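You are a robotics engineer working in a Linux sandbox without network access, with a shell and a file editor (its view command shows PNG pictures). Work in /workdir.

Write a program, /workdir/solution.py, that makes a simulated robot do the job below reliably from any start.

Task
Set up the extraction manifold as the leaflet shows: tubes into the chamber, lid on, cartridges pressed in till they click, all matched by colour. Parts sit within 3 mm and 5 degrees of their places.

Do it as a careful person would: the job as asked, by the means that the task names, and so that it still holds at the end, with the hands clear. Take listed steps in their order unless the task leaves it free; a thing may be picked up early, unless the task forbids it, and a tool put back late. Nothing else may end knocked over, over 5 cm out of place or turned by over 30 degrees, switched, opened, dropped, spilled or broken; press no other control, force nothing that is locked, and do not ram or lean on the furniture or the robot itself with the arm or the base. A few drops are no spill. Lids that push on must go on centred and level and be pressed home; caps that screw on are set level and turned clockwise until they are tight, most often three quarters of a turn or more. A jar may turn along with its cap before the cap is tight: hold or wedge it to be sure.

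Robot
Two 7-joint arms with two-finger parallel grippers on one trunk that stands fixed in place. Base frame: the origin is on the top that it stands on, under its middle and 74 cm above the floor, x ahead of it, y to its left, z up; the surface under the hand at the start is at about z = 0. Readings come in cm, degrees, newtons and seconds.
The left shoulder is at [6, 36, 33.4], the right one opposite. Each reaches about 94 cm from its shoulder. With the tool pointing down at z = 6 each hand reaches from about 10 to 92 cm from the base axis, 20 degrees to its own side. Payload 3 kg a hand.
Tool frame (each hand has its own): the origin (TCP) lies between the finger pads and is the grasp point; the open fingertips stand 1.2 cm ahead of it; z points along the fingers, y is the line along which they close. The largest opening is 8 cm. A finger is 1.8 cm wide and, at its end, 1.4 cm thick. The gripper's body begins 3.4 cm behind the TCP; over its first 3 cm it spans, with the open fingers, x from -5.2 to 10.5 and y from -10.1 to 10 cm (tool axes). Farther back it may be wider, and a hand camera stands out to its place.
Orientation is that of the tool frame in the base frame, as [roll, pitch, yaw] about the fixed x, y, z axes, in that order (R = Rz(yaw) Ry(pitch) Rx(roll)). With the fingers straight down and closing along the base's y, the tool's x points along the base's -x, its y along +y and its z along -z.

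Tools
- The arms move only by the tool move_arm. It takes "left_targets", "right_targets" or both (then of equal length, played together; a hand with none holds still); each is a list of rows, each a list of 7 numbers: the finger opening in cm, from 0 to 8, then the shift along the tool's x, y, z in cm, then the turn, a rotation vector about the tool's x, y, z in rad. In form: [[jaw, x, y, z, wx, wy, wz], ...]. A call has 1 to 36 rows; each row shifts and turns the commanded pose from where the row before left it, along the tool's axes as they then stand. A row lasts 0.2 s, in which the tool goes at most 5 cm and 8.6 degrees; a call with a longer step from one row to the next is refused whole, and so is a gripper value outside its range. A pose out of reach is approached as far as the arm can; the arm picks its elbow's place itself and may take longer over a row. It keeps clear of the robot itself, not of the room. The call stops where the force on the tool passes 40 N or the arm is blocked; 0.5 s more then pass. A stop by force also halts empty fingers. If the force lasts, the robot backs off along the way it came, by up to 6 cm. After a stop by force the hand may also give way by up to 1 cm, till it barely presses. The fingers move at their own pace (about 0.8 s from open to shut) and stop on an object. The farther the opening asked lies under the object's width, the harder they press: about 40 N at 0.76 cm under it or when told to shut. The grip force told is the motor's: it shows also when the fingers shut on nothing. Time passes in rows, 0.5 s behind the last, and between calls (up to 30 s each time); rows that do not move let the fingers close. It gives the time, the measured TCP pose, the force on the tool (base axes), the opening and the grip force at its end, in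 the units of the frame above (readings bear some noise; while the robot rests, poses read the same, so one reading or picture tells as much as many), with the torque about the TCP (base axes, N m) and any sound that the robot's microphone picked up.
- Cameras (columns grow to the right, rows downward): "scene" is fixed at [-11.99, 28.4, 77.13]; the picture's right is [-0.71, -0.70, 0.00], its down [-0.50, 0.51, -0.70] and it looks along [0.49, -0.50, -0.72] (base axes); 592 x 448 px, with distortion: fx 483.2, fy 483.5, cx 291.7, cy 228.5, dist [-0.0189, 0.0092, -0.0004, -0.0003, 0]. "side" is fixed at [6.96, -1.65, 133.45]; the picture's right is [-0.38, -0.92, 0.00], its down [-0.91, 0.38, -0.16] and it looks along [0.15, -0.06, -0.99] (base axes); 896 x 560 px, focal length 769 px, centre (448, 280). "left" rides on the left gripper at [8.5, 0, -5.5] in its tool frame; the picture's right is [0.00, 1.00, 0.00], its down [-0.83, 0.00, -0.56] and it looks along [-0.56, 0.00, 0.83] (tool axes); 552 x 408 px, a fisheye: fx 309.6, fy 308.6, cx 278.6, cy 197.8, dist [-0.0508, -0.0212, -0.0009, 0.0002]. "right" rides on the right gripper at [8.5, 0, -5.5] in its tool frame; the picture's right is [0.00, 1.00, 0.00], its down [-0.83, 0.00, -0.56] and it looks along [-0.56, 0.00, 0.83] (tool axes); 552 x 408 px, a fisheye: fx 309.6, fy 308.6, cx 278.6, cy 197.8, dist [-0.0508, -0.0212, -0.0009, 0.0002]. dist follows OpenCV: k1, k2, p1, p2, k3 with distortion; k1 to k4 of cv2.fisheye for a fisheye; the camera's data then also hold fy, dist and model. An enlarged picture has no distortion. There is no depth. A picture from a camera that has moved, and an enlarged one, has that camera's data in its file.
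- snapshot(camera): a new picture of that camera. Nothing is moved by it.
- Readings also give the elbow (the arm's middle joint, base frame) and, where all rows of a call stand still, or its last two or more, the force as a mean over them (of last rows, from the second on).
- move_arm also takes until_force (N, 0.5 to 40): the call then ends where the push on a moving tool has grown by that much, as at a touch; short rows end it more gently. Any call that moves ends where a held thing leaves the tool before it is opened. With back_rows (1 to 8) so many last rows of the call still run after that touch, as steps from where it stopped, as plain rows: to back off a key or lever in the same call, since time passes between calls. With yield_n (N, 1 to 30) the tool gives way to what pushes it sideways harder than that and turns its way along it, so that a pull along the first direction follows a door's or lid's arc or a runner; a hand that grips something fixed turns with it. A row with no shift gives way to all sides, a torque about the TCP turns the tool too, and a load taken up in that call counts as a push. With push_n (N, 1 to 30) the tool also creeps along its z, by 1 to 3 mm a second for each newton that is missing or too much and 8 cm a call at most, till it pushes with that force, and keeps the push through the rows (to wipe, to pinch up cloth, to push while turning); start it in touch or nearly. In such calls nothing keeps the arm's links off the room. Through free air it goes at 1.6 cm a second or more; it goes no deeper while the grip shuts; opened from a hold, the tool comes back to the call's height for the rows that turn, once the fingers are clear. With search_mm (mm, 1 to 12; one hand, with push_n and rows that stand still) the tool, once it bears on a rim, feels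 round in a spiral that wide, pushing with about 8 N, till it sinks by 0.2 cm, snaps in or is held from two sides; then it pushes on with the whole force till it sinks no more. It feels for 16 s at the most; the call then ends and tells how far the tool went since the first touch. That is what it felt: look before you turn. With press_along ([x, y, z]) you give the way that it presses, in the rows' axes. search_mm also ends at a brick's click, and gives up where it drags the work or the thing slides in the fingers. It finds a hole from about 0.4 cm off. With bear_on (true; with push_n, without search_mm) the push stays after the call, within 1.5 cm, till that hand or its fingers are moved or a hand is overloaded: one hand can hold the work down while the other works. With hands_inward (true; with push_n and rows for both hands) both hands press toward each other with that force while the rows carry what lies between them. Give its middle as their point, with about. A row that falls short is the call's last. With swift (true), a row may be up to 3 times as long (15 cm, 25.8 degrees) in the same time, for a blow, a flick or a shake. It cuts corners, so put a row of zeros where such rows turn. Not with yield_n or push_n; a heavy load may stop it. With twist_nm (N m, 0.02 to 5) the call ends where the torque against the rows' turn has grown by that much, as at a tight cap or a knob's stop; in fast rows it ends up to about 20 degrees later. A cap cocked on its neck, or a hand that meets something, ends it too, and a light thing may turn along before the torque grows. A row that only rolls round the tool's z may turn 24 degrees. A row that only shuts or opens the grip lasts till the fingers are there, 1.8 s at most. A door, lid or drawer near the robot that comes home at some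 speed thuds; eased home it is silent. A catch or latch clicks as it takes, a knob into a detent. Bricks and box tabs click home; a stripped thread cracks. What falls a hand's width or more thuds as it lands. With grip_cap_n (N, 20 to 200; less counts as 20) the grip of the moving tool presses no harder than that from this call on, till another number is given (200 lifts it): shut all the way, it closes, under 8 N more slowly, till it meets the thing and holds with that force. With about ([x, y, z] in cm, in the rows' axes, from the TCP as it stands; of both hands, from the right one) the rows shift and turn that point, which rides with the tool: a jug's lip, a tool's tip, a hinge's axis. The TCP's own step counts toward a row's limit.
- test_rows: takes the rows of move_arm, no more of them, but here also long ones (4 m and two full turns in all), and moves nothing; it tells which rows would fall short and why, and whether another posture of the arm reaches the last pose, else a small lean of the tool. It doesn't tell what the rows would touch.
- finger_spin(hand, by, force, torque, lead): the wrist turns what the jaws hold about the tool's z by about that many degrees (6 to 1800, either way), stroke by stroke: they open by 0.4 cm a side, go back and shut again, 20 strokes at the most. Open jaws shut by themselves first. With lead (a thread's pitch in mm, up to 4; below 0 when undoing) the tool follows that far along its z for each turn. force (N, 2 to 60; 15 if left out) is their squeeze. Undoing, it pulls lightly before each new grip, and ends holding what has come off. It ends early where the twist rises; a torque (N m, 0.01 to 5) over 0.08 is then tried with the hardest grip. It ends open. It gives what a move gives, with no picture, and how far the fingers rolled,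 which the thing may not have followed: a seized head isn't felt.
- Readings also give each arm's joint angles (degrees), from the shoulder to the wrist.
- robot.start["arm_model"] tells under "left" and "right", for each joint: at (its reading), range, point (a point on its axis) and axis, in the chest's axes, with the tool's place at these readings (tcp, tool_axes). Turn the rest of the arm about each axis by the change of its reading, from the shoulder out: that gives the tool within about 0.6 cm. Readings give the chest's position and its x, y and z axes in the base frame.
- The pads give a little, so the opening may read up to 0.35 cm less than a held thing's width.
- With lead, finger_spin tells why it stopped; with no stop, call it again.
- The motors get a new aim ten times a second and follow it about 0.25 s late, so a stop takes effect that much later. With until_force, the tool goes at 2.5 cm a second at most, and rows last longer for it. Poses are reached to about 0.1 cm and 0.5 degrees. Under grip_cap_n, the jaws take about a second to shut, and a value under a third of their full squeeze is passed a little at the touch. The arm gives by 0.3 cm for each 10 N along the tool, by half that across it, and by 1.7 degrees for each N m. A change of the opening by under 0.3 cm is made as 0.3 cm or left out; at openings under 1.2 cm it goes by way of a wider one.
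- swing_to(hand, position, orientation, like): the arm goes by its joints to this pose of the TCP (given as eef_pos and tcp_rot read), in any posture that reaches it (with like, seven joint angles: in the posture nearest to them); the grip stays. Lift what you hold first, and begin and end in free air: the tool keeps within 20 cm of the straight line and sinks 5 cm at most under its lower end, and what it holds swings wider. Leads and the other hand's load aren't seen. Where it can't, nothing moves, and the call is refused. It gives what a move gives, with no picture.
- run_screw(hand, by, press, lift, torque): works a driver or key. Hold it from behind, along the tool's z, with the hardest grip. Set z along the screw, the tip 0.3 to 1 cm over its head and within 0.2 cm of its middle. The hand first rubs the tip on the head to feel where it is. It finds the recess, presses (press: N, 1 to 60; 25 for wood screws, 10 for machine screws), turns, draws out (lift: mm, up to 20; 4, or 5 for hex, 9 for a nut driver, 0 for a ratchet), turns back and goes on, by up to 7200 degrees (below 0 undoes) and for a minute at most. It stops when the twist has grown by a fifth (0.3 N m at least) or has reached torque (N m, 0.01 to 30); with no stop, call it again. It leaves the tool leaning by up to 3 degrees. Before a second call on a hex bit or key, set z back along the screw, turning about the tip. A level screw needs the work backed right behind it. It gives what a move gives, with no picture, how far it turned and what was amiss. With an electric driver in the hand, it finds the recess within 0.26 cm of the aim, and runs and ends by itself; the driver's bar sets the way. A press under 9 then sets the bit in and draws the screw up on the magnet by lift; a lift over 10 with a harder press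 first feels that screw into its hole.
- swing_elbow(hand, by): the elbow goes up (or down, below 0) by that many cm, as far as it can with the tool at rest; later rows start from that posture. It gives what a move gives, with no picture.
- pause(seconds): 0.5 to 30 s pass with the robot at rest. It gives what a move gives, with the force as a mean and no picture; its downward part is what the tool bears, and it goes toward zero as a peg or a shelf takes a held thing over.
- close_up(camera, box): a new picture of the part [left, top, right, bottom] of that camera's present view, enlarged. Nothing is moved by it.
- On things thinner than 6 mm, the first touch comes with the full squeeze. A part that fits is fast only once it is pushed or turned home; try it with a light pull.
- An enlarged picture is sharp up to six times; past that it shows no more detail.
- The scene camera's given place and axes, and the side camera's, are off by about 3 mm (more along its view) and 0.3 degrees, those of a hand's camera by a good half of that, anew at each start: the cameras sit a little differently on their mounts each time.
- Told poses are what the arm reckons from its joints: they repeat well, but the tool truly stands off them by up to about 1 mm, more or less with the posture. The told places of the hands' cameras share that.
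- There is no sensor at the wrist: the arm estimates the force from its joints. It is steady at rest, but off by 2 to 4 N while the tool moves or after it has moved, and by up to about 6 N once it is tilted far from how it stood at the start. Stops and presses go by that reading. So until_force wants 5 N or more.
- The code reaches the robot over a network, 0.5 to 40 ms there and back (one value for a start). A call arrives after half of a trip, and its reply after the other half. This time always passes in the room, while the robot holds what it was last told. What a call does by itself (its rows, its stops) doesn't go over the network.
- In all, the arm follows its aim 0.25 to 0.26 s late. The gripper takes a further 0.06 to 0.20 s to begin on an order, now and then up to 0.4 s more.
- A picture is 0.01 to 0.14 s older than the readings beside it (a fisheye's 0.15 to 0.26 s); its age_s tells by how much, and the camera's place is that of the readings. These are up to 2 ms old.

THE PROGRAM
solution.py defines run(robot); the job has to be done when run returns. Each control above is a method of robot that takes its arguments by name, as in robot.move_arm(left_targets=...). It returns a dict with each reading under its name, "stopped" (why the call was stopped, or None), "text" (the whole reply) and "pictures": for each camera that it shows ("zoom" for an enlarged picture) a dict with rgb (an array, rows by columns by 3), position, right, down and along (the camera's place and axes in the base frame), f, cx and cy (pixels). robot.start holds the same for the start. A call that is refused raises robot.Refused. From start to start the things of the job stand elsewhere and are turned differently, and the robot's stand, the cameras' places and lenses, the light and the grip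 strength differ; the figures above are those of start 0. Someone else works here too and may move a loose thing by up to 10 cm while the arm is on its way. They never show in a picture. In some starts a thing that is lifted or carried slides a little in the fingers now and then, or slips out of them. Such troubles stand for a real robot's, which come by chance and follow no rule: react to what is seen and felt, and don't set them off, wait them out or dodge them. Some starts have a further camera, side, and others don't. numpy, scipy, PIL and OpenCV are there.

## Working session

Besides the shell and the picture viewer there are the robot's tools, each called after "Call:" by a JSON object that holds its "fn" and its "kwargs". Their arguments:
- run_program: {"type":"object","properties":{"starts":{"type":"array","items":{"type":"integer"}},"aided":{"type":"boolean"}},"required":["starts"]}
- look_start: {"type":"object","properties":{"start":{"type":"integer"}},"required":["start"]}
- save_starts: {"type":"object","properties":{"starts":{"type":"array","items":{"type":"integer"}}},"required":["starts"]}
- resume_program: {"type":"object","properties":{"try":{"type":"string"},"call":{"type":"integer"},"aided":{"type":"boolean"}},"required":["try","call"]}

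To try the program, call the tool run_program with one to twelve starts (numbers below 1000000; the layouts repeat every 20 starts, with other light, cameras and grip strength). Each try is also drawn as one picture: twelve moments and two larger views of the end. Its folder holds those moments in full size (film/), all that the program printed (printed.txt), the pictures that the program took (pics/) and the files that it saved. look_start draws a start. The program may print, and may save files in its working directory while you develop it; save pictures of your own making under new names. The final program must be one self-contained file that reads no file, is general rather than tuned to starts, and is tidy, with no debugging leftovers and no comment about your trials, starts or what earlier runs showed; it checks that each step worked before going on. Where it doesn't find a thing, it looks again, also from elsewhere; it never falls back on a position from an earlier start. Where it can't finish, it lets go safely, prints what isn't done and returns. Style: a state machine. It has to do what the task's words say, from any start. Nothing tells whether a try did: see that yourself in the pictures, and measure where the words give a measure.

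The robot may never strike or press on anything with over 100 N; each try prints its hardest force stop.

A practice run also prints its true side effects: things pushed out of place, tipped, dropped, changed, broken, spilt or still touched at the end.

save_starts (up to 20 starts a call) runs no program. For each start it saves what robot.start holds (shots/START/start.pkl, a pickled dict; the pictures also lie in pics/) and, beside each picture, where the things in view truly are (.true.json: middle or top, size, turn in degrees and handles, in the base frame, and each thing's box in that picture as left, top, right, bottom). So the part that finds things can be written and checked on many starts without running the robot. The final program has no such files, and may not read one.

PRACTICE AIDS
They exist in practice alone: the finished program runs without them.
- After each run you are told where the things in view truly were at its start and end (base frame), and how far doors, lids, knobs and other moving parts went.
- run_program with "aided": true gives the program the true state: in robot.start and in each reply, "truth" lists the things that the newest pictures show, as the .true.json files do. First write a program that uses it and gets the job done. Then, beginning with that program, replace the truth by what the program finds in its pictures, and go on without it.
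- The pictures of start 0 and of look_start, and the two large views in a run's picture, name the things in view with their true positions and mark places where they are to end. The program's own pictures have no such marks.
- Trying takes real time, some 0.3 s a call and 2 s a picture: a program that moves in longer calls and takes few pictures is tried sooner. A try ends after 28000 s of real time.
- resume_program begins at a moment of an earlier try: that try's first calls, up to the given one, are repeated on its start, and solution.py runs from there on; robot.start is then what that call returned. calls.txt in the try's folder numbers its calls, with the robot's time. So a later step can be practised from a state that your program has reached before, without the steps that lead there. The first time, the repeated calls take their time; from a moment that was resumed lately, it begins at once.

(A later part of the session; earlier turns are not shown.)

```bash
cd /workdir && wc -l src/*.py dev/*.py && cat src/k_job.py
```

```text
    99 src/a_geometry.py
    82 src/b_arm.py
   100 src/c_solids.py
   189 src/d_pictures.py
   219 src/e_things.py
   142 src/f_search.py
   196 src/g_hands.py
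   134 src/h_bench.py
   236 src/i_plans.py
    99 src/j_pilot.py
   321 src/k_job.py
    53 dev/ba.py
   102 dev/base.py
    36 dev/collect.py
    10 dev/ed.py
    29 dev/exp_reach.py
    16 dev/exp_text.py
    16 dev/grid.py
    99 dev/hooks.py
    16 dev/ins.py
    34 dev/kin.py
    43 dev/lib.py
    13 dev/mont.py
    38 dev/shape.py
    16 dev/show.py
    22 dev/sum.py
    20 dev/t_edge.py
    17 dev/t_hand.py
    10 dev/t_loose.py
    24 dev/t_lying.py
    31 dev/t_plan.py
    20 dev/t_rod.py
     7 dev/t_slide.py
    15 dev/t_survey.py
    15 dev/t_tilt.py
    20 dev/t_top.py
     9 dev/tilts.py
    19 dev/vis.py
    38 dev/x_probe.py
  2605 total


# --------------------------------------------------------------------------- the job

State = enum.Enum('State', 'PREPARE SURVEY CHOOSE INSPECT FETCH SET_DOWN HAND_OVER ALIGN INSERT '
                           'CHECK RECOVER GIVE_UP FINISH END')
SETBACKS_A_PART, SETBACKS_IN_ALL = 7, 24
PROBES = [(0, 0), (0.18, 0), (-0.18, 0), (0, 0.17), (0, -0.17), (0.24, 0.17), (-0.24, -0.17),
          (0.24, -0.17), (-0.24, 0.17), (0.36, 0), (-0.36, 0)]


class Job:
    """The state machine. Each state is a method that gives the next state or raises Trouble."""

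    def __init__(self, robot):
        readings = dict(robot.start)
        self.arms = [Arm(robot, hand, readings) for hand in ('right', 'left')]
        self.bench = Bench()
        self.planner = Planner(self.bench, self.arms)
        self.pilot = Pilot(self.bench, self.planner)
        self.arm = self.part = self.pick = self.spin = None
        self.pictures, self.in_doubt = [], True
        self.rounds = itertools.cycle(SURVEY_ROUNDS)
        self.setbacks, self.entries = collections.Counter(), collections.Counter()
        self.attempt = 0

    def run(self):
        state = State.PREPARE
        while state is not State.END:
            self.entries[state, self.part] += 1
            self.attempt = self.entries[state, self.part]
            try:
                state = getattr(self, state.name.lower())()
            except Exception as trouble:
                print(f'{state.name.lower()}: {trouble}')
                state = self.after_trouble(state, trouble)
        left = [part.name for part in self.bench.parts if part not in self.bench.done]
        print('Not done: ' + ', '.join(left) + '.' if left else 'The manifold is set up.')

    def after_trouble(self, state, trouble):
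        if state in (State.GIVE_UP, State.FINISH):
            return State(state.value + 1)
        if isinstance(trouble, OutOfReach):
            self.planner.shun(trouble.arm, trouble.pose)
        self.in_doubt |= not isinstance(trouble, OutOfReach)
        self.setbacks[self.part] += 1
        spent = sum(self.setbacks.values()) > SETBACKS_IN_ALL
        return State.GIVE_UP if spent or self.setbacks[self.part] > SETBACKS_A_PART else State.RECOVER

    @property
    def loaded(self):
        return next((arm for arm in self.arms if arm.part is not None), None)

    def prepare(self):
        """Both hands go up and out of the way."""
        for arm in self.arms:
            arm.follow([raised(arm.pose, max(0.0, 48 - arm.pose[2, 3]))])
        for arm in sorted(self.arms, key=lambda arm: -arm.side * arm.pose[1, 3]):
            self.pilot.park(arm)
        return State.SURVEY

    def survey(self):
        """Looks over the whole bench, and again from elsewhere while something is missing."""
        bench, loaded, pictures = self.bench, self.loaded, []
        for _ in SURVEY_ROUNDS:
            view = next(self.rounds)
            for arm in [loaded] if loaded else sorted(self.arms, key=lambda arm: arm.parked):
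                pictures += self.pilot.overview(arm, *view)
            if bench.read(pictures, loaded and loaded.part):
                break
        else:
            bench.decoys.clear()
        if bench.lost:
            raise Trouble('the chamber is not found')
        self.in_doubt = False
        return State.CHOOSE

    def choose(self):
        """Goes on with what is held, or plans the easiest part of the step that is due."""
        if self.loaded:
            self.arm = self.loaded
            if from_the_top(inv(self.arm.held)):
                return State.ALIGN
            return State.SET_DOWN if self.pick.regrip else State.HAND_OVER
        due = self.bench.due()
        if not due:
            return State.FINISH
        found = [part for part in due if part.pose is not None]
        for part in found:
            if self.bench.in_place(part):
                self.part = part
                return State.CHECK
        for group in ([part for part in found if part.pose[2, 2] > 0.8], found):
            self.pick = cheapest([self.planner.pick(part) for part in group])[1]
            if self.pick is not None:
                self.arm, self.part = self.pick.arm, self.pick.part
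                return State.INSPECT
        self.part = due[0]
        raise Trouble(f'the {found[0].name} cannot be reached' if found
                      else f'the {due[0].name} is not found')

    def confirm(self, thing, pictures, within):
        """Measures a thing anew; it has to be about where it was."""
        before = apply(thing.pose, thing.MIDDLE)
        if (not self.bench.locate(thing, pictures)
                or np.linalg.norm(apply(thing.pose, thing.MIDDLE) - before) > within):
            raise Trouble(f'the {thing.name} is not where it was')

    def inspect(self):
        """Measures the part from close by, and for a lying one also what lies round it."""
        bench, part = self.bench, self.part
        lying = not from_the_top(self.pick.grip)
        hover = self.planner.aloft(drawn_back(part.pose @ self.pick.grip, RUN_UP), hand_skin(8.0))
        self.pictures = self.pilot.two_views(self.arm, hover, apply(part.pose, part.skin),
                                             4.0 if lying else 1.5)
        if not bench.locate(part, self.pictures):
            if lying:
                bench.decoys[part].append(cylinder(4, 0, 3, *apply(part.pose, part.MIDDLE)[:2]))
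            raise Trouble(f'the {part.name} is not where it was')
        if bench.in_place(part):
            return State.CHECK
        if lying:
            for thing in (bench.tray, *bench.due()):
                if thing is not part and thing.pose is not None:
                    bench.locate(thing, self.pictures)
            self.pick = self.planner.pick(part)[1]
            if self.pick is None:
                raise Trouble(f'the {part.name} cannot be reached')
            self.arm = self.pick.arm
        return State.FETCH

    def fetch(self):
        """Comes down on the part, looks once more, takes it and lifts it."""
        arm, part, grip, opening, width, _ = self.pick
        start = raised(drawn_back(part.pose @ grip, RUN_UP), 1.0)
        self.pilot.travel(arm, self.planner.aloft(start, hand_skin(opening)), opening)
        arm.rehearse(start, drawn_back(part.pose @ grip, RUN_UP), part.pose @ grip)
        arm.creep(start)
        picture = arm.look(apply(part.pose, part.skin))
        self.confirm(part, [picture], 0.6)
        self.confirm(part, self.pictures + [picture], 0.6)
        tool = part.pose @ grip
        try:
            arm.creep(drawn_back(tool, RUN_UP), tool)
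            arm.grasp(part, width)
        except Trouble:
            self.planner.shun(arm, tool)
            raise
        if isinstance(part, Cartridge) and self.bench.in_place(part, 1.0):
            return State.INSERT
        arm.follow([raised(arm.pose, 3.0)], 0.6)
        self.pilot.rise(arm)
        return State.CHOOSE

    def set_down(self):
        """Lays what is held on a clear part of the bench."""
        arm = self.loaded
        tool = self.planner.clear_spot(arm)
        if tool is None:
            raise Trouble(f'there is no room to put the {arm.part.name} down')
        self.pilot.travel(arm, self.planner.aloft(tool, arm.skin()))
        arm.creep(raised(tool, 1.2))
        arm.press(1.8, 5, 0.1)
        arm.release(min(8.0, arm.width + 1.4))
        arm.creep(raised(arm.pose, 3.0))
        if self.attempt > 4:
            raise Trouble(f'no good grip on the {self.part.name} is found')
        return State.CHOOSE

    def hand_over(self):
        """The other hand takes the rod from the top, as it has to be held to go in."""
        giver, taker, rod = self.arm, self.planner.other(self.arm), self.part
        grip = self.planner.receiving(taker, rod)[1]
        poses = None if grip is None else self.planner.meeting(giver, rod, giver.held, grip)[1]
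        if poses is None or self.attempt % 3 == 0:
            return State.SET_DOWN
        giving, taking = poses
        grip = inv(giving @ giver.held) @ taking
        self.pilot.travel(giver, giving)
        self.pilot.travel(taker, drawn_back(taking, STAND_OFF), rod.OPEN_TO_TAKE, alone=False)
        pictures = []
        for arm, other, back in ((giver, taker, None), (taker, giver, None), (taker, giver, 3.2)):
            if back is not None:
                self.measure_offered(rod, pictures, (0.3, 0.15, 0.3, 1, 4, 1))
                taker.creep(drawn_back(rod.pose @ grip, back))
            pictures.append(arm.look(apply(rod.pose, rod.skin)))
            pictures[-1].blockers += other.body()
        self.measure_offered(rod, pictures[1:], (0.15, 0.15, 0.15, 1, 1, 1))
        taker.creep(drawn_back(rod.pose @ grip, RUN_UP), rod.pose @ grip)
        taker.grasp(rod, rod.WIDTH)
        giver.release(rod.OPEN_TO_TAKE)
        giver.follow([drawn_back(giver.pose, STAND_OFF)], 1.0)
        return State.CHOOSE

    def measure_offered(self, rod, pictures, slack):
        pose, share, hits = fit(rod, rod.pose, pictures, slack, reach=0.7)
        if not rod.agrees(pose, share, hits, pictures):
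            raise Trouble(f'the {rod.name} is not seen in the other hand')
        rod.pose = pose

    def aim(self, height):
        """The tool's pose that holds the part this high over its seat."""
        seat = self.bench.seat(self.part)
        return raised(seat @ turn('z', self.spin) @ inv(self.arm.held), height)

    def sight(self, within):
        """Measures the held part and the manifold in one picture."""
        arm, part, base = self.arm, self.part, self.bench.base()
        picture = arm.look(np.vstack([apply(thing.pose, thing.skin) for thing in (part, base)]))
        arm.refit(picture)
        self.confirm(base, [picture], within)

    def align(self):
        """Carries the part to the manifold and lines it up just over its seat."""
        arm, part = self.arm, self.part
        self.spin = self.planner.placing(arm, part, arm.held)[1]
        if self.spin is None or self.attempt % 6 == 0:
            return State.SET_DOWN
        self.pilot.travel(arm, self.planner.aloft(self.aim(part.VANTAGE), arm.skin()))
        self.sight(1.0)
        arm.rehearse(self.aim(0))
        arm.creep(self.aim(arm.part.pose[2, 3] - self.bench.seat(part)[2, 3]), self.aim(part.POISE))
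        for _ in range(3):
            if part is self.bench.lid:
                arm.refit(arm.look(apply(part.pose, part.skin)))
            else:
                self.sight(0.4)
            seat = self.bench.seat(part)
            foot = apply(inv(seat) @ part.pose, part.FOOT)
            if np.hypot(*foot[:2]) < part.TOLERANCE and tilt_between(part.pose, seat) < part.SKEW:
                break
            arm.creep(self.aim(part.POISE + 0.3), self.aim(part.POISE))
        return State.INSERT

    def height(self):
        return self.part.pose[2, 3] - self.bench.seat(self.part)[2, 3]

    def insert(self):
        """Feels the part into its seat, presses it home, lets go and draws the hand off."""
        arm, part = self.arm, self.part
        seated = self.press_cartridge() if isinstance(part, Cartridge) else self.lower_part()
        if not seated:
            arm.follow([raised(arm.pose, 1.0)], 0.5)
            if self.attempt % 3 == 0:
                raise Trouble(f'the {part.name} does not go in')
            return State.ALIGN
        arm.release(part.OPEN_TO_LEAVE)
        self.bench.placed.add(part)
        arm.creep(raised(arm.pose, 3.5))
        return State.CHECK

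    def lower_part(self):
        """Lowers a tube or the lid until it touches, and pushes it down the rest of the way."""
        arm, part = self.arm, self.part
        if not arm.press(self.height() + 0.9, 6, 0.2)['stopped'] or self.height() > part.ENTERED:
            return False
        if part is self.bench.lid or self.height() > 0.15:
            arm.press(self.height() + 1.2, part.PUSH, 0.1)
        return self.height() < part.SEATED

    def press_cartridge(self):
        """Presses the tip on the port, and round about it, till it clicks or is seen home."""
        arm, centre = self.arm, self.arm.pose
        arm.clicked = False
        for x, y in PROBES:
            if x or y:
                lifted, beside = raised(arm.pose, 0.25), centre @ shift(x, y, 0)
                beside[2, 3] = lifted[2, 3]
                arm.follow([lifted, beside, beside], 0.5)
            arm.press(self.height() + 0.3, 6, 0.07)
            if not arm.clicked and 0.35 < self.height() < 1.15:
                arm.press(self.height() + 1.5, self.part.PUSH, 0.07)
            if arm.clicked:
                return True
            if not 0.35 < self.height() < 1.15:
                break
        self.sight(0.6)
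        return self.bench.in_place(self.part, 0.25)

    def check(self):
        """Looks whether the part sits in its place now that the hand has let go."""
        bench, part, base = self.bench, self.part, self.bench.base()
        view = self.planner.viewpoint(part)
        if view is None:
            raise Trouble(f'the {part.name} cannot be looked at')
        points = np.vstack([apply(thing.pose, thing.skin) for thing in (part, base)])
        pictures = self.pilot.two_views(*view, points)
        if part is not bench.lid:
            self.confirm(base, pictures, 1.0)
        part.pose, share, hits = fit(part, bench.seat(part), pictures, (0.3, 0.3, 0.3, 3, 3, 1),
                                     bench.occluders(part))
        if not (part.agrees(part.pose, 1.2 * share, hits, pictures) and bench.in_place(part)):
            raise Trouble(f'the {part.name} does not sit in its place')
        bench.done.add(part)
        bench.put(part, part.pose if part is bench.lid else bench.seat(part))
        return State.CHOOSE

    def recover(self):
        """Draws the hands clear, so that the bench can be looked over again."""
        for arm in sorted(self.arms, key=lambda arm: arm.part is not None):
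            if not arm.parked:
                if arm.part is None:
                    arm.follow([drawn_back(arm.pose, 3.5)], 1.0)
                self.pilot.park(arm)
        return State.SURVEY if self.in_doubt else State.CHOOSE

    def give_up(self):
        self.recover()
        if self.loaded:
            self.set_down()
        return State.FINISH

    def finish(self):
        for arm in self.arms:
            if arm.part is None:
                self.pilot.park(arm)
        return State.END


def run(robot):
    Job(robot).run()
```

```bash
cd /workdir && cat src/g_hands.py src/j_pilot.py
```

```text
# --------------------------------------------------------------------------- the hands

class Trouble(Exception):
    """A step did not go as it should."""


class Refusal(Trouble):
    """The robot did not accept a call."""


class OutOfReach(Trouble):
    """An arm does not get to a pose, and nothing has been disturbed."""

    def __init__(self, arm, pose):
        super().__init__(f'the {arm.hand} hand does not get where it is needed')
        self.arm, self.pose = arm, pose


class Arm:
    """One arm with its gripper and camera, and the part that it carries."""

    def __init__(self, robot, hand, readings):
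        self.robot, self.hand, self.readings = robot, hand, readings
        self.kinematics = Kinematics(robot.start, hand)
        self.side = self.kinematics.side
        self.lens = robot.start['pictures'][hand]
        camera = shift(*self.lens['position'])
        camera[:3, :3] = np.transpose([self.lens[axis] for axis in ('right', 'down', 'along')])
        self.mount = inv(self.pose) @ camera
        self.gains = None
        self.opening, self.gripped = 8.0, 0.0
        self.part = self.held = self.taken = None
        self.parked = self.still = self.calibrated = self.clicked = False

    @property
    def pose(self):
        pose = shift(*self.readings[self.hand + '_eef_pos'])
        angles = self.readings[self.hand + '_tcp_rot']
        pose[:3, :3] = Rotation.from_euler('xyz', angles, degrees=True).as_matrix()
        return pose

    @property
    def joints(self):
        return np.array(self.readings[self.hand + '_joint angles'])

    @property
    def width(self):
        return self.readings[self.hand + '_grip_width']

    def body(self):
        return placed(PALM + finger_solids(self.width), self.pose)

    def skin(self):
        """Points all over the hand and its part, in the tool's frame."""
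        skin = hand_skin(self.width)
        return skin if self.part is None else np.vstack([skin, apply(self.held, self.part.skin)])

    def call(self, control, **arguments):
        try:
            reply = getattr(self.robot, control)(**arguments)
        except self.robot.Refused as refusal:
            raise Refusal(f'the {self.hand} arm refused a move: {refusal}')
        self.readings.update(reply)
        self.still = control == 'pause'
        self.clicked |= any(sound in str(reply.get('heard')) for sound in ('snap', 'click'))
        if self.part is not None:
            part = self.part
            part.pose = self.pose @ self.held
            if self.width < self.gripped - 0.7:
                self.part = part.pose = None
                raise Trouble(f'the {part.name} slipped out of the fingers')
        return reply

    def rows(self, poses, pace):
        rows, at = [], self.pose
        for goal in poses:
            distance, angle = gap(at, goal)
            count = int(np.ceil(max(distance / pace, angle / 8, 1)))
            stops = [blend(at, goal, i / count) for i in range(count + 1)]
            rows += [[self.opening, *step_between(a, b).tolist()] for a, b in zip(stops, stops[1:])]
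            at = goal
        return rows

    def follow(self, poses, pace=4.0, **limits):
        """Goes through the poses by 'pace' cm a row; gives the last reply."""
        rows = self.rows(poses, pace)
        self.parked = False
        for first in range(0, len(rows), 36):
            reply = self.call('move_arm', **{self.hand + '_targets': rows[first:first + 36]},
                              **limits)
            if reply['stopped']:
                break
        return reply

    def swing(self, pose, posture):
        angles = Rotation.from_matrix(pose[:3, :3]).as_euler('xyz', degrees=True)
        self.call('swing_to', hand=self.hand, position=pose[:3, 3].tolist(),
                  orientation=angles.tolist(), like=posture.tolist())

    def is_at(self, pose, within=0.4):
        distance, angle = gap(self.pose, pose)
        return distance < within and angle < 7 * within

    def rehearse(self, *poses):
        rows = self.rows(poses, 3.0)[:36]
        if 'fall short' in self.robot.test_rows(**{self.hand + '_targets': rows})['text']:
            raise OutOfReach(self, poses[-1])

    def creep(self, *poses):
        """Goes slowly through poses near things, and backs off from any touch."""
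        start = self.pose
        if self.follow(poses, 0.5, until_force=9)['stopped'] and not self.is_at(poses[-1], 0.3):
            gone = gap(start, self.pose)[0]
            self.follow([blend(self.pose, start, min(1.0, 1.5 / (gone + 0.01)))], 1.0)
            raise Trouble(f'the {self.hand} hand touched something on its way')
        if not self.is_at(poses[-1]):
            raise Trouble(f'the {self.hand} hand fell short')

    def press(self, depth, force, pace):
        """Goes straight down until the push has grown by the force; gives the reply."""
        goal = raised(self.pose, -depth)
        reply = self.follow([goal], pace, until_force=force)
        give = self.pose[2, 3] - goal[2, 3]
        if not reply['stopped'] and give > 0.15:
            self.follow([raised(self.pose, give)], 0.5)
        return reply

    def set_fingers(self, opening, **limits):
        self.opening = opening
        self.follow([self.pose], **limits)

    def grasp(self, part, width):
        """Shuts the fingers, softly at first; they have to stop at the part's width."""
        opening = self.opening
        for squeeze in (20, 200):
            self.set_fingers(0.0, grip_cap_n=squeeze)
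        if abs(self.width - width) > 0.35:
            self.set_fingers(opening)
            raise Trouble(f'the fingers missed the {part.name}')
        held = inv(self.pose) @ part.pose
        self.held = self.taken = part.centred(held) if width == part.WIDTH else held
        self.part, self.gripped = part, self.width

    def release(self, opening):
        self.part = None
        self.set_fingers(opening)

    def window(self, points, margin):
        """The box in the fisheye picture that holds the points with a margin in cm."""
        local = apply(inv(self.pose @ self.mount), np.atleast_2d(points))
        off_axis = np.hypot(local[:, :1], local[:, 1:2]) + 1e-9
        angle = np.arctan2(off_axis, local[:, 2:])
        angle *= 1 + self.lens['dist'][0] * angle ** 2 + self.lens['dist'][1] * angle ** 4
        pixels = [self.lens['cx'], self.lens['cy']] + self.lens['f'] * angle * local[:, :2] / off_axis
        border = self.lens['f'] * margin / np.linalg.norm(local, axis=1, keepdims=True)
        low = np.clip((pixels - border).min(0), [70, 0], [420, 320])
        high = np.clip((pixels + border).max(0), low + 60, [484, 384])
        return [int(v) for v in (*low, *high)]

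    def zoom(self, window):
        if not self.still:
            self.call('pause', seconds=0.5)
        return self.robot.close_up(camera=self.hand, box=window)['pictures']['zoom']

    def develop(self, data, tool):
        return Picture(data, tool @ self.mount, self.gains, placed(finger_solids(self.width), tool))

    def look(self, points, margin=1.0):
        data = self.zoom(self.window(points, margin))
        return self.develop(data, self.pose)

    def calibrate(self):
        """Finds how the camera sits on its mount, from the sight of the open finger pads."""
        windows = [self.window(apply(self.pose, [0, y, 0.2]), 1.7) for y in (-4.4, 4.4)]
        pictures = [Picture(self.zoom(window), np.eye(4), 1) for window in windows]
        pose, share, _ = fit(Pads(self.mount), np.eye(4), pictures, [0.18] * 6)
        if share > 0.8:
            self.mount, self.calibrated = self.mount @ inv(pose), True

    def refit(self, picture):
        """Measures how the part sits in the fingers: as it was taken, slid, or pivoted."""
        part, fits = self.part, []
        changes = [(0.08, np.eye(4), part.SNUG)]
        changes += [(0.0, shift(aside, 0, 0), part.SLID) for aside in (0, -0.7, 0.7)]
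        changes += [(-0.05, turn('y', angle), part.SLID) for angle in part.PIVOTS]
        for (bonus, change, slack), lower in itertools.product(changes, (0, 0.5, 1.0)):
            guess = raised(self.pose @ change @ self.taken, -lower)
            pose, share, hits = fit(part, guess, [picture], slack, reach=0.45)
            if part.agrees(pose, share, hits, [picture]):
                fits.append((share + bonus, pose))
        if not fits:
            raise Trouble(f'the {part.name} is not seen in the fingers')
        part.pose = max(fits, key=lambda found: found[0])[1]
        self.held = inv(self.pose) @ part.pose


# --------------------------------------------------------------------------- travelling

SURVEY_WINDOW = [130, 0, 426, 290]
SURVEY_ROUNDS = [(34, 90), (24, 65), (41, 110)]


class Pilot:
    """Takes the hands from place to place, over the things on the bench."""

    def __init__(self, bench, planner):
        self.bench, self.planner = bench, planner

    def rise(self, arm):
        above = self.planner.aloft(arm.pose, arm.skin())
        if not arm.is_at(above, 0.5):
            arm.follow([above], 1.5)

    def sweep(self, arm, goal, posture):
        """Follows the straight line between two postures, raised wherever it is too low."""
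        skin, change = arm.skin(), posture - arm.joints
        tall = self.bench.leaflet.body() + self.planner.other(arm).body()
        distance, angle = gap(arm.pose, goal)
        far = distance > 13 or angle > 20 or abs(change[6]) > 90
        count = int(np.abs(change).max() / 6) + 2 if far else 2
        path = []
        for pose in arm.kinematics.chain(arm.joints + np.linspace(0 * change, change, count))[0][1:-1]:
            pose = self.planner.aloft(pose, skin)
            lifts = (z for z in range(25) if clearance(apply(raised(pose, z), skin), tall) > 1)
            path.append(raised(pose, next(lifts, 0)))
        for poses in (path + [goal], [goal]):
            if arm.follow(poses, 4.0 if arm.part is None else 3.0)['stopped']:
                raise Trouble(f'the {arm.hand} arm was stopped on its way')
            if arm.is_at(goal):
                break
        sag = arm.kinematics.chain(posture)[1][2] - arm.kinematics.chain(arm.joints)[1][2]
        if sag > 6:
            with contextlib.suppress(Refusal):
                arm.call('swing_elbow', hand=arm.hand, by=float(sag))

    def park(self, arm):
        if not arm.parked:
            self.rise(arm)
            rest = arm.kinematics.chain(RESTING)[0]
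            self.sweep(arm, rest, RESTING)
            if np.abs(arm.joints - RESTING).max() > 30 and arm.pose[2, 3] > 45:
                with contextlib.suppress(Refusal):
                    arm.swing(rest, RESTING)
            arm.parked = True

    def travel(self, arm, goal, opening=None, alone=True, within=0.4):
        """Takes a hand to a pose in free air, with the other out of the way unless it is needed."""
        if alone:
            self.park(self.planner.other(arm))
        self.rise(arm)
        if opening is not None and arm.part is None:
            arm.opening = opening
        posture = arm.kinematics.solve(goal, arm.joints)[0]
        if posture is not None:
            self.sweep(arm, goal, posture)
            if not arm.is_at(goal, within):
                arm.follow([goal])
            if not arm.is_at(goal, within) and alone:
                arm.follow([raised(arm.pose, 10)])
                with contextlib.suppress(Refusal):
                    arm.swing(raised(goal, 10), posture)
                    arm.follow([goal])
        if not arm.is_at(goal, within):
            raise OutOfReach(arm, goal)

    def two_views(self, arm, hover, points, margin=1.0):
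        """Pictures of the points from both sides of a pose."""
        pictures, skin = [], hand_skin(8.0)
        for side in (1, -1):
            steps = [self.planner.aloft(hover @ shift(0, side * y, -2), skin) for y in (5, 3, 1)]
            free = (pose for pose in steps if arm.kinematics.solve(pose)[1] < 4
                    and clearance(apply(pose, skin), FIXTURES + self.bench.leaflet.body()) > 1)
            self.travel(arm, next(free, hover), 8.0, within=3.0)
            pictures.append(arm.look(points, margin))
        return pictures

    def overview(self, arm, x, yaw):
        """Pictures of the bench from a row of places across it."""
        shots = []
        for y in (46, 26, 6, -14):
            pose = pointing_down((x, arm.side * y, 38), -arm.side * yaw)
            if arm.kinematics.solve(pose)[1] < 3:
                self.travel(arm, pose, 8.0, within=3.0)
                if not arm.calibrated and arm.part is None:
                    arm.calibrate()
                shots.append((arm.zoom(SURVEY_WINDOW), arm.pose))
        if arm.gains is None:
            pixels = np.vstack([data['rgb'].reshape(-1, 3)[::7] for data, _ in shots])
            arm.gains = 140 / np.median(pixels, 0)
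        pictures = [arm.develop(*shot) for shot in shots]
        for picture, (_, tool) in zip(pictures, shots if arm.part is not None else ()):
            picture.blockers += placed(arm.part.solids, tool @ arm.held)
        return pictures
```

```bash
cd /workdir && cat src/h_bench.py src/i_plans.py
```

```text
# --------------------------------------------------------------------------- the bench

FIXTURES = [box((-20, 120), (-100, 100), (-10, 0)), box((-5, 8), (-5, 5), (0, 70)),
            cylinder(11.7, 0, 40, 6, 36), cylinder(11.7, 0, 40, 6, -36)]


class Bench:
    """What is known of the things on the bench."""

    def __init__(self):
        self.chamber, self.lid = Chamber('chamber'), Lid('lid')
        self.leaflet = Leaflet('leaflet')
        self.tubes = [Tube(f'{colour} tube', colour) for colour in COLOURS]
        self.cartridges = [Cartridge(f'{colour} cartridge', colour) for colour in COLOURS]
        self.tray, self.holder = Tray('tray'), Holder('tube holder')
        self.parts = [*self.tubes, self.lid, *self.cartridges]
        self.things = [self.chamber, self.leaflet, self.tray, self.holder, *self.parts]
        self.placed, self.done = set(), set()
        self.decoys = collections.defaultdict(list)
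        self.lost = True

    def due(self):
        """The parts of the first step that is not finished."""
        for step in (self.tubes, [self.lid], self.cartridges):
            if left := [part for part in step if part not in self.done]:
                return left
        return []

    def base(self):
        """What shows where the manifold stands."""
        return self.lid if self.lid in self.done else self.chamber

    def seat(self, part):
        """Where a part belongs."""
        if part is self.lid:
            return self.chamber.pose @ shift(0, 0, part.SEAT)
        base = self.lid if part in self.cartridges else self.chamber
        return base.pose @ shift(PLACES[part.colour], 0, part.SEAT)

    def in_place(self, part, within=0.35):
        """Whether a part is at its seat; a cartridge is judged by its tip, which snaps in."""
        seat = self.seat(part)
        point, tilt = (part.FOOT, 20) if isinstance(part, Cartridge) else (part.MIDDLE, 6)
        distance = np.linalg.norm(apply(part.pose, point) - apply(seat, point))
        return distance < within and tilt_between(part.pose, seat) < tilt

    def obstacles(self, *but):
        return FIXTURES + [s for thing in self.things if thing not in but for s in thing.body()]

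    def occluders(self, thing):
        return [s for other in self.things if other.opaque and other is not thing
                for s in other.body()]

    def deck(self):
        """The height of the tallest loose thing, wherever it may stand by now."""
        if self.placed & set(self.cartridges):
            return Lid.SEAT + Cartridge.SEAT
        return Lid.SEAT + Lid.PORT if self.lid in self.placed else Chamber.RIM

    def guesses(self, thing, pictures):
        screen = self.leaflet.body()
        if thing is self.chamber:
            heights = thing.RACK, Tube.SEAT + Tube.MIDDLE[2]
            return [pose for z in heights for pose in row_guesses(pictures, 0, z, screen)]
        if thing is self.lid:
            levels = [(z, 3.3) for z in (0, Board.TOP, 2.0, thing.SEAT, thing.SEAT + 0.6)]
            if thing in self.done:
                levels = [(thing.SEAT, 3.3), (thing.SEAT, Cartridge.SEAT + Cartridge.MIDDLE[2])]
            return [pose for level in levels for pose in row_guesses(pictures, *level, screen)]
        if isinstance(thing, Board):
            return board_guesses(pictures, thing, self.tray.body() if thing is self.holder else [])
        return rod_guesses(pictures, thing, screen + self.look_alikes(thing))

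    def look_alikes(self, rod):
        """Solids round whatever else bears the colour of this tube or cartridge."""
        twin = self.cartridges[COLOURS.index(rod.colour)]
        likes = [(self.lid, cylinder(1.0, 2.3, 3.9, PLACES[rod.colour])),
                 (self.chamber, box((-9.3, 9.3), (-4.3, 4.3), (0, Chamber.RIM))),
                 (twin, cylinder(1.1, -4, -0.8))]
        return self.decoys[rod] + [solid.moved(thing.pose) for thing, solid in likes
                                   if thing is not rod and thing.pose is not None]

    def locate(self, thing, pictures):
        """Measures a thing where it was last; tells whether it is still there."""
        doubt = 0.15 if thing in (self.chamber, self.lid) else 0.0
        pose = best_fit(thing, [thing.pose], pictures, self.occluders(thing), doubt=doubt)
        return self.put(thing, pose)

    def search(self, thing, pictures):
        """Looks for a thing anywhere in the pictures; tells whether it is found."""
        guesses = [*self.guesses(thing, pictures)] + ([] if thing.pose is None else [thing.pose])
        taken = self.look_alikes(thing) if isinstance(thing, Rod) else []
        pose = best_fit(thing, guesses, pictures, self.occluders(thing), taken)
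        if pose is None and taken and thing in self.due() and self.base().pose is not None:
            holes = [self.base().pose @ shift(x, 0, thing.SEAT + 0.2) for x in PLACES.values()]
            pose = best_fit(thing, holes, pictures, self.occluders(thing))
        return self.put(thing, pose)

    def sunk(self, points):
        """How deep points seem to lie in the bench or in a board."""
        ground = np.zeros(len(points))
        for board in (self.tray, self.holder):
            if board.pose is not None:
                beyond = np.abs(apply(inv(board.pose), points)[:, :2]) - board.HALF
                ground[beyond.max(1) < -0.4] = board.TOP
        return (ground - points[:, 2]).max()

    def put(self, thing, pose):
        """Notes a thing's pose, if there is one; what is already assembled goes with it."""
        if pose is None:
            return False
        if isinstance(thing, Rod) and pose[2, 2] < 0.7:
            pose = raised(pose, np.clip(self.sunk(apply(pose, thing.skin)), 0, 0.35))
        thing.pose = pose
        if thing is self.base():
            self.chamber.pose = pose if thing is self.chamber else flat(*pose[:2, 3], 0, yaw_of(pose))
            for part in self.done - {self.lid}:
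                part.pose = self.seat(part)
        return True

    def read(self, pictures, held=None):
        """Finds everything afresh; tells whether the manifold and all that is due are found."""
        find_leaflet(self.leaflet, pictures)
        things = [self.lid, self.chamber, *self.cartridges, self.tray, self.holder, *self.tubes]
        loose = set(things) - self.done - {self.chamber, held}
        for thing in loose:
            thing.pose = None
        found = [thing for thing in things
                 if (thing in loose or thing is self.base()) and self.search(thing, pictures)]
        self.lost = self.base() not in found
        wanted = [] if held else [self.leaflet, *self.due()]
        return not self.lost and all(thing.pose is not None for thing in wanted)


# --------------------------------------------------------------------------- planning

LEANS = (0, 10, -10, 20, -20, 30, -30, -40)
RUN_UP, HEADROOM, STAND_OFF = 2.5, 2.0, 6.0
REGRIP_COST = 7.0

Pick = collections.namedtuple('Pick', 'arm part grip opening width regrip')


def cheapest(options, surcharge=lambda option: 0):
    """The cheapest of the (cost, option) pairs, once the options' surcharges are added."""
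    best = np.inf, None
    for cost, option in sorted(options, key=lambda pair: pair[0]):
        if cost >= best[0]:
            break
        cost += surcharge(option)
        if cost < best[0]:
            best = cost, option
    return best


def crowding(skins, poses, solids):
    """A cost that grows as the skins, at these poses, come near to the solids."""
    rooms = {}
    for skin, pose in itertools.product(skins, poses):
        points = apply(pose, skin)
        for solid in near(solids, points, 1.0):
            rooms[solid] = min(rooms.get(solid, 1.0), solid.distance(points).min())
            if rooms[solid] < 0.05:
                return np.inf
    return sum(0.4 / room - 0.4 for room in rooms.values())


def leaning(lean):
    return (lean / 16) ** 2


def from_the_top(grip):
    return grip[2, 2] < -0.7


def lying_grips(rod):
    """Cost, grip, opening and width of the ways to take a lying rod from above."""
    above = np.degrees(np.arctan2(-rod.pose[2, 1], -rod.pose[2, 0]))
    for roll, side, back in itertools.product(range(-30, 31, 10), (1, -1), (0.5, 0.65, 0.8)):
        spun = turn('z', above + roll + 90 - 90 * side)
        cost = leaning(roll) + 20 * (back - 0.5) ** 2
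        for depth, tilt, opening in itertools.product(
                (1.2, 1.8, 2.4, 3.0, 3.7, 4.2, 4.8, 5.4, 5.9), (75, 90, 105), (2.8, 2.3)):
            grip = drawn_back(spun @ pointing_down((0, 0, -depth), 0, side * tilt), back)
            more = leaning(tilt - 90) / 2 + min(1.0, (depth - 4.6) ** 2 / 2) + 2 * (2.8 - opening)
            yield cost + more, grip, opening, rod.WIDTH
        endways = spun @ pointing_down((0, 0, -rod.LENGTH / 2), 0, side * 90) @ turn('z', 90)
        yield cost + 3, drawn_back(endways, back), 8.0, rod.LENGTH


class Planner:
    """Chooses which hand takes a part and how, and how it is handed over and put in."""

    def __init__(self, bench, arms):
        self.bench, self.arms = bench, arms
        self.shunned = []

    def shun(self, arm, tool):
        """Notes a pose that went badly, so that others are preferred."""
        self.shunned.append((arm, tool))

    def other(self, arm):
        return self.arms[1 - self.arms.index(arm)]

    def aloft(self, pose, skin):
        """The pose raised so far that the skin passes over all loose things."""
        lowest = apply(pose, skin)[:, 2].min()
        return raised(pose, max(0.0, self.bench.deck() + HEADROOM - lowest))

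    def strain(self, arm, tool, lift):
        """How awkward it is to reach a pose from that far above."""
        strain = 0.0
        for height in (0, lift / 2, lift):
            if strain < np.inf:
                strain = max(strain, arm.kinematics.solve(raised(tool, height))[1])
        for other, pose in self.shunned:
            if other is arm and np.hypot(*(pose - tool)[:2, 3]) < 3:
                strain += 1 + 1.5 * (tilt_between(pose, tool) < 6) + 3 * (gap(pose, tool)[1] < 20)
        return strain

    def taking(self, pick, obstacles):
        """The cost of bringing the hand to a part, shutting it and lifting."""
        tool = pick.part.pose @ pick.grip
        start = drawn_back(tool, RUN_UP)
        way_in = [tool, drawn_back(tool, RUN_UP / 2), *(raised(start, z) for z in (0, 3, 7))]
        cost = crowding([finger_skin(pick.opening), PALM_SKIN], way_in, obstacles)
        if cost < np.inf:
            cost += crowding([finger_skin(pick.width)], [tool, raised(tool, 2)], obstacles) / 3
        if cost < np.inf:
            cost += self.strain(pick.arm, tool, self.bench.deck() + HEADROOM + 7 - tool[2, 3])
        return cost

    def placing(self, arm, part, held):
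        """The cost of putting a held part in, and the best spin of it about its own axis."""
        seat = self.bench.seat(part)
        obstacles, occluders = self.bench.obstacles(part), self.bench.occluders(part)
        lift = self.bench.deck() + HEADROOM - apply(seat, part.skin)[:, 2].min()
        watched = apply(seat, [(x, y, z) for x in (-1, 1) for y in (-1, 1) for z in (-6, -4)])

        def surcharge(spin):
            tool = seat @ turn('z', spin) @ inv(held)
            cost = crowding([finger_skin(part.OPEN_TO_LEAVE), PALM_SKIN],
                            [raised(tool, z) for z in (0, 1, 3)], obstacles)
            if isinstance(part, Cartridge):
                eye = (raised(tool, 1.5) @ arm.mount)[:3, 3]
                cost += 3 * np.any([s.hides(eye, watched) for s in occluders], axis=0).mean()
            return cost + self.strain(arm, tool, lift) if cost < np.inf else cost

        def detour(spin):
            return gap(arm.pose, seat @ turn('z', spin) @ inv(held))[1] / 200 * (arm.part is part)

        return cheapest([(detour(spin), spin) for spin in part.SPINS], surcharge)

    def direct(self, arm, part):
        """The best way for one hand to take a part from the top and put it in."""
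        best, obstacles = (np.inf, None), self.bench.obstacles(part)
        for lean in LEANS:
            for grip in part.top_grips(lean) if leaning(lean) < best[0] else ():
                cost = leaning(lean) + 0.3 * arm.parked + self.placing(arm, part, inv(grip))[0]
                picks = [(cost + more, Pick(arm, part, turn('z', spin) @ grip, opening, part.WIDTH,
                                            False))
                         for more, opening in ((0, part.OPEN_TO_TAKE), (5, part.OPEN_TO_LEAVE))
                         for spin in part.SPINS]
                picks = [pair for pair in picks if pair[0] < best[0]]
                best = cheapest([best, cheapest(picks, lambda pick: self.taking(pick, obstacles))])
        return best

    def receiving(self, arm, rod):
        """The cost and the grip with which a hand best takes a rod over and puts it in."""
        options = [(leaning(lean), grip) for lean in LEANS for grip in rod.top_grips(lean)]
        return cheapest(options, lambda grip: self.placing(arm, rod, inv(grip))[0])

    def meeting(self, giver, rod, held, grip):
        """The cost of handing a rod over, and the giver's and the taker's poses for it."""
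        taker = self.other(giver)
        giving_hand = PALM + finger_solids(rod.WIDTH)
        offsets = [held @ turn('z', spin) @ grip for spin in range(0, 360, 30)]
        offsets = [(crowding([finger_skin(rod.OPEN_TO_TAKE), finger_skin(rod.WIDTH), PALM_SKIN],
                             [offset, drawn_back(offset, RUN_UP)], giving_hand), offset)
                   for offset in offsets]
        if min(cost for cost, _ in offsets) == np.inf:
            return np.inf, None
        height, side = self.bench.deck() + HEADROOM + 7, np.sign(held[0, 2])
        options = []
        for x, y, yaw, slant in itertools.product((27, 35), (-9, 0, 9), (-30, 0, 30), (30, 45, 60)):
            giving = pointing_down((x, y, height), yaw + 90 * side * giver.side, -side * slant)
            options.append((self.openness(giver, giving), giving))
        meetings = []
        for cost, giving in sorted(options, key=lambda pair: pair[0])[:8]:
            cost, taking = cheapest([(cost + more, giving @ offset) for more, offset in offsets],
                                    lambda pose: self.openness(taker, pose))
            meetings.append((cost, (giving, taking)))
        return cheapest(meetings)

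    def openness(self, arm, tool):
        """The strain of working at a pose in free air; endless where things are near."""
        poses = tool, drawn_back(tool, STAND_OFF)
        strain = max(arm.kinematics.solve(pose)[1] for pose in poses)
        points = np.vstack([apply(pose, PALM_SKIN) for pose in poses])
        clear = strain < np.inf and clearance(points, self.bench.obstacles()) > HEADROOM
        return strain if clear else np.inf

    def lying(self, rod):
        """The best way to take a lying rod: to hand it over, or else to regrip it elsewhere."""
        obstacles = near(self.bench.obstacles(rod), rod.pose[None, :3, 3], 22)
        receiving = {arm: self.receiving(self.other(arm), rod) for arm in self.arms}

        @functools.cache
        def onward(arm, depth, tilt):
            cost, grip = receiving[arm]
            held = inv(drawn_back(pointing_down((0, 0, -depth), 0, tilt), 0.6))
            return cost + self.meeting(arm, rod, held, grip)[0] if cost < np.inf else cost

        def surcharge(pick):
            cost = self.taking(pick, obstacles)
            if cost == np.inf or pick.regrip:
                return cost
            mouth = inv(pick.grip)[:3, 2]
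            tilt = np.degrees(np.arctan2(-mouth[0], -mouth[2]))
            return cost + onward(pick.arm, round(-pick.grip[2, 3] * 2) / 2, round(tilt))

        options = []
        for (cost, grip, opening, width), arm in itertools.product(lying_grips(rod), self.arms):
            options.append((cost + REGRIP_COST, Pick(arm, rod, grip, opening, width, True)))
            if width == rod.WIDTH and grip[2, 3] < -3.3:
                options.append((cost, Pick(arm, rod, grip, opening, width, False)))
        return cheapest(options, surcharge)

    def pick(self, part):
        """The cost of the best way to fetch a part, and that way."""
        if part.pose[2, 2] > 0.8:
            return cheapest([self.direct(arm, part) for arm in self.arms])
        return self.lying(part) if isinstance(part, Rod) else (np.inf, None)

    def viewpoint(self, part):
        """A hand and a pose from which a part's seat is seen well, across the row."""
        seat, skin = self.bench.seat(part), hand_skin(8.0)
        options = []
        for arm, side, off in itertools.product(self.arms, (90, -90), (0, 20, -20, 40, -40)):
            pose = self.aloft(pointing_down(seat[:3, 3], yaw_of(seat) + side + off), skin)
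            cost = leaning(off / 2) + 3 * arm.parked + gap(arm.pose, pose)[1] / 120
            cost += crowding([skin], [pose], self.bench.leaflet.body())
            options.append((cost + arm.kinematics.solve(pose)[1], (arm, pose)))
        return cheapest(options)[1]

    def clear_spot(self, arm):
        """A tool pose at which the held part touches the bench, with room to take it anew."""
        attitude, skin = np.eye(4), arm.skin()
        if from_the_top(inv(arm.held)):
            attitude[:3, :3] = arm.held[:3, :3].T
        else:
            attitude[:3, :3] = Rotation.align_vectors(
                [[1, 0, 0], UP], [arm.held[:3, 2], -UP], [1000, 1])[0].as_matrix()
            anew = pointing_down(apply(attitude @ arm.held, [0, 0, -4.6]) + 0.6 * UP)
            skin = np.vstack([skin, apply(inv(attitude) @ anew, hand_skin(arm.part.OPEN_TO_TAKE))])
        height = -apply(attitude, arm.skin())[:, 2].min()
        obstacles = self.bench.obstacles(arm.part)[1:]
        places = np.array(list(itertools.product(range(18, 43, 2), range(-42, 43, 2))))
        order = np.argsort(np.linalg.norm(places - arm.pose[:2, 3], axis=1) + abs(places[:, 1]) / 2)
        for room in (2.0, 1.0):
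            for x, y in places[order]:
                if clearance(np.array([x, y, 0.5]), obstacles, 5) < room + 1.5:
                    continue
                for tool in (flat(x, y, height, yaw) @ attitude for yaw in range(0, 360, 30)):
                    if (clearance(apply(tool, skin), obstacles) > room
                            and self.strain(arm, tool, self.bench.deck() + HEADROOM) < 2):
                        return tool
        return None
```

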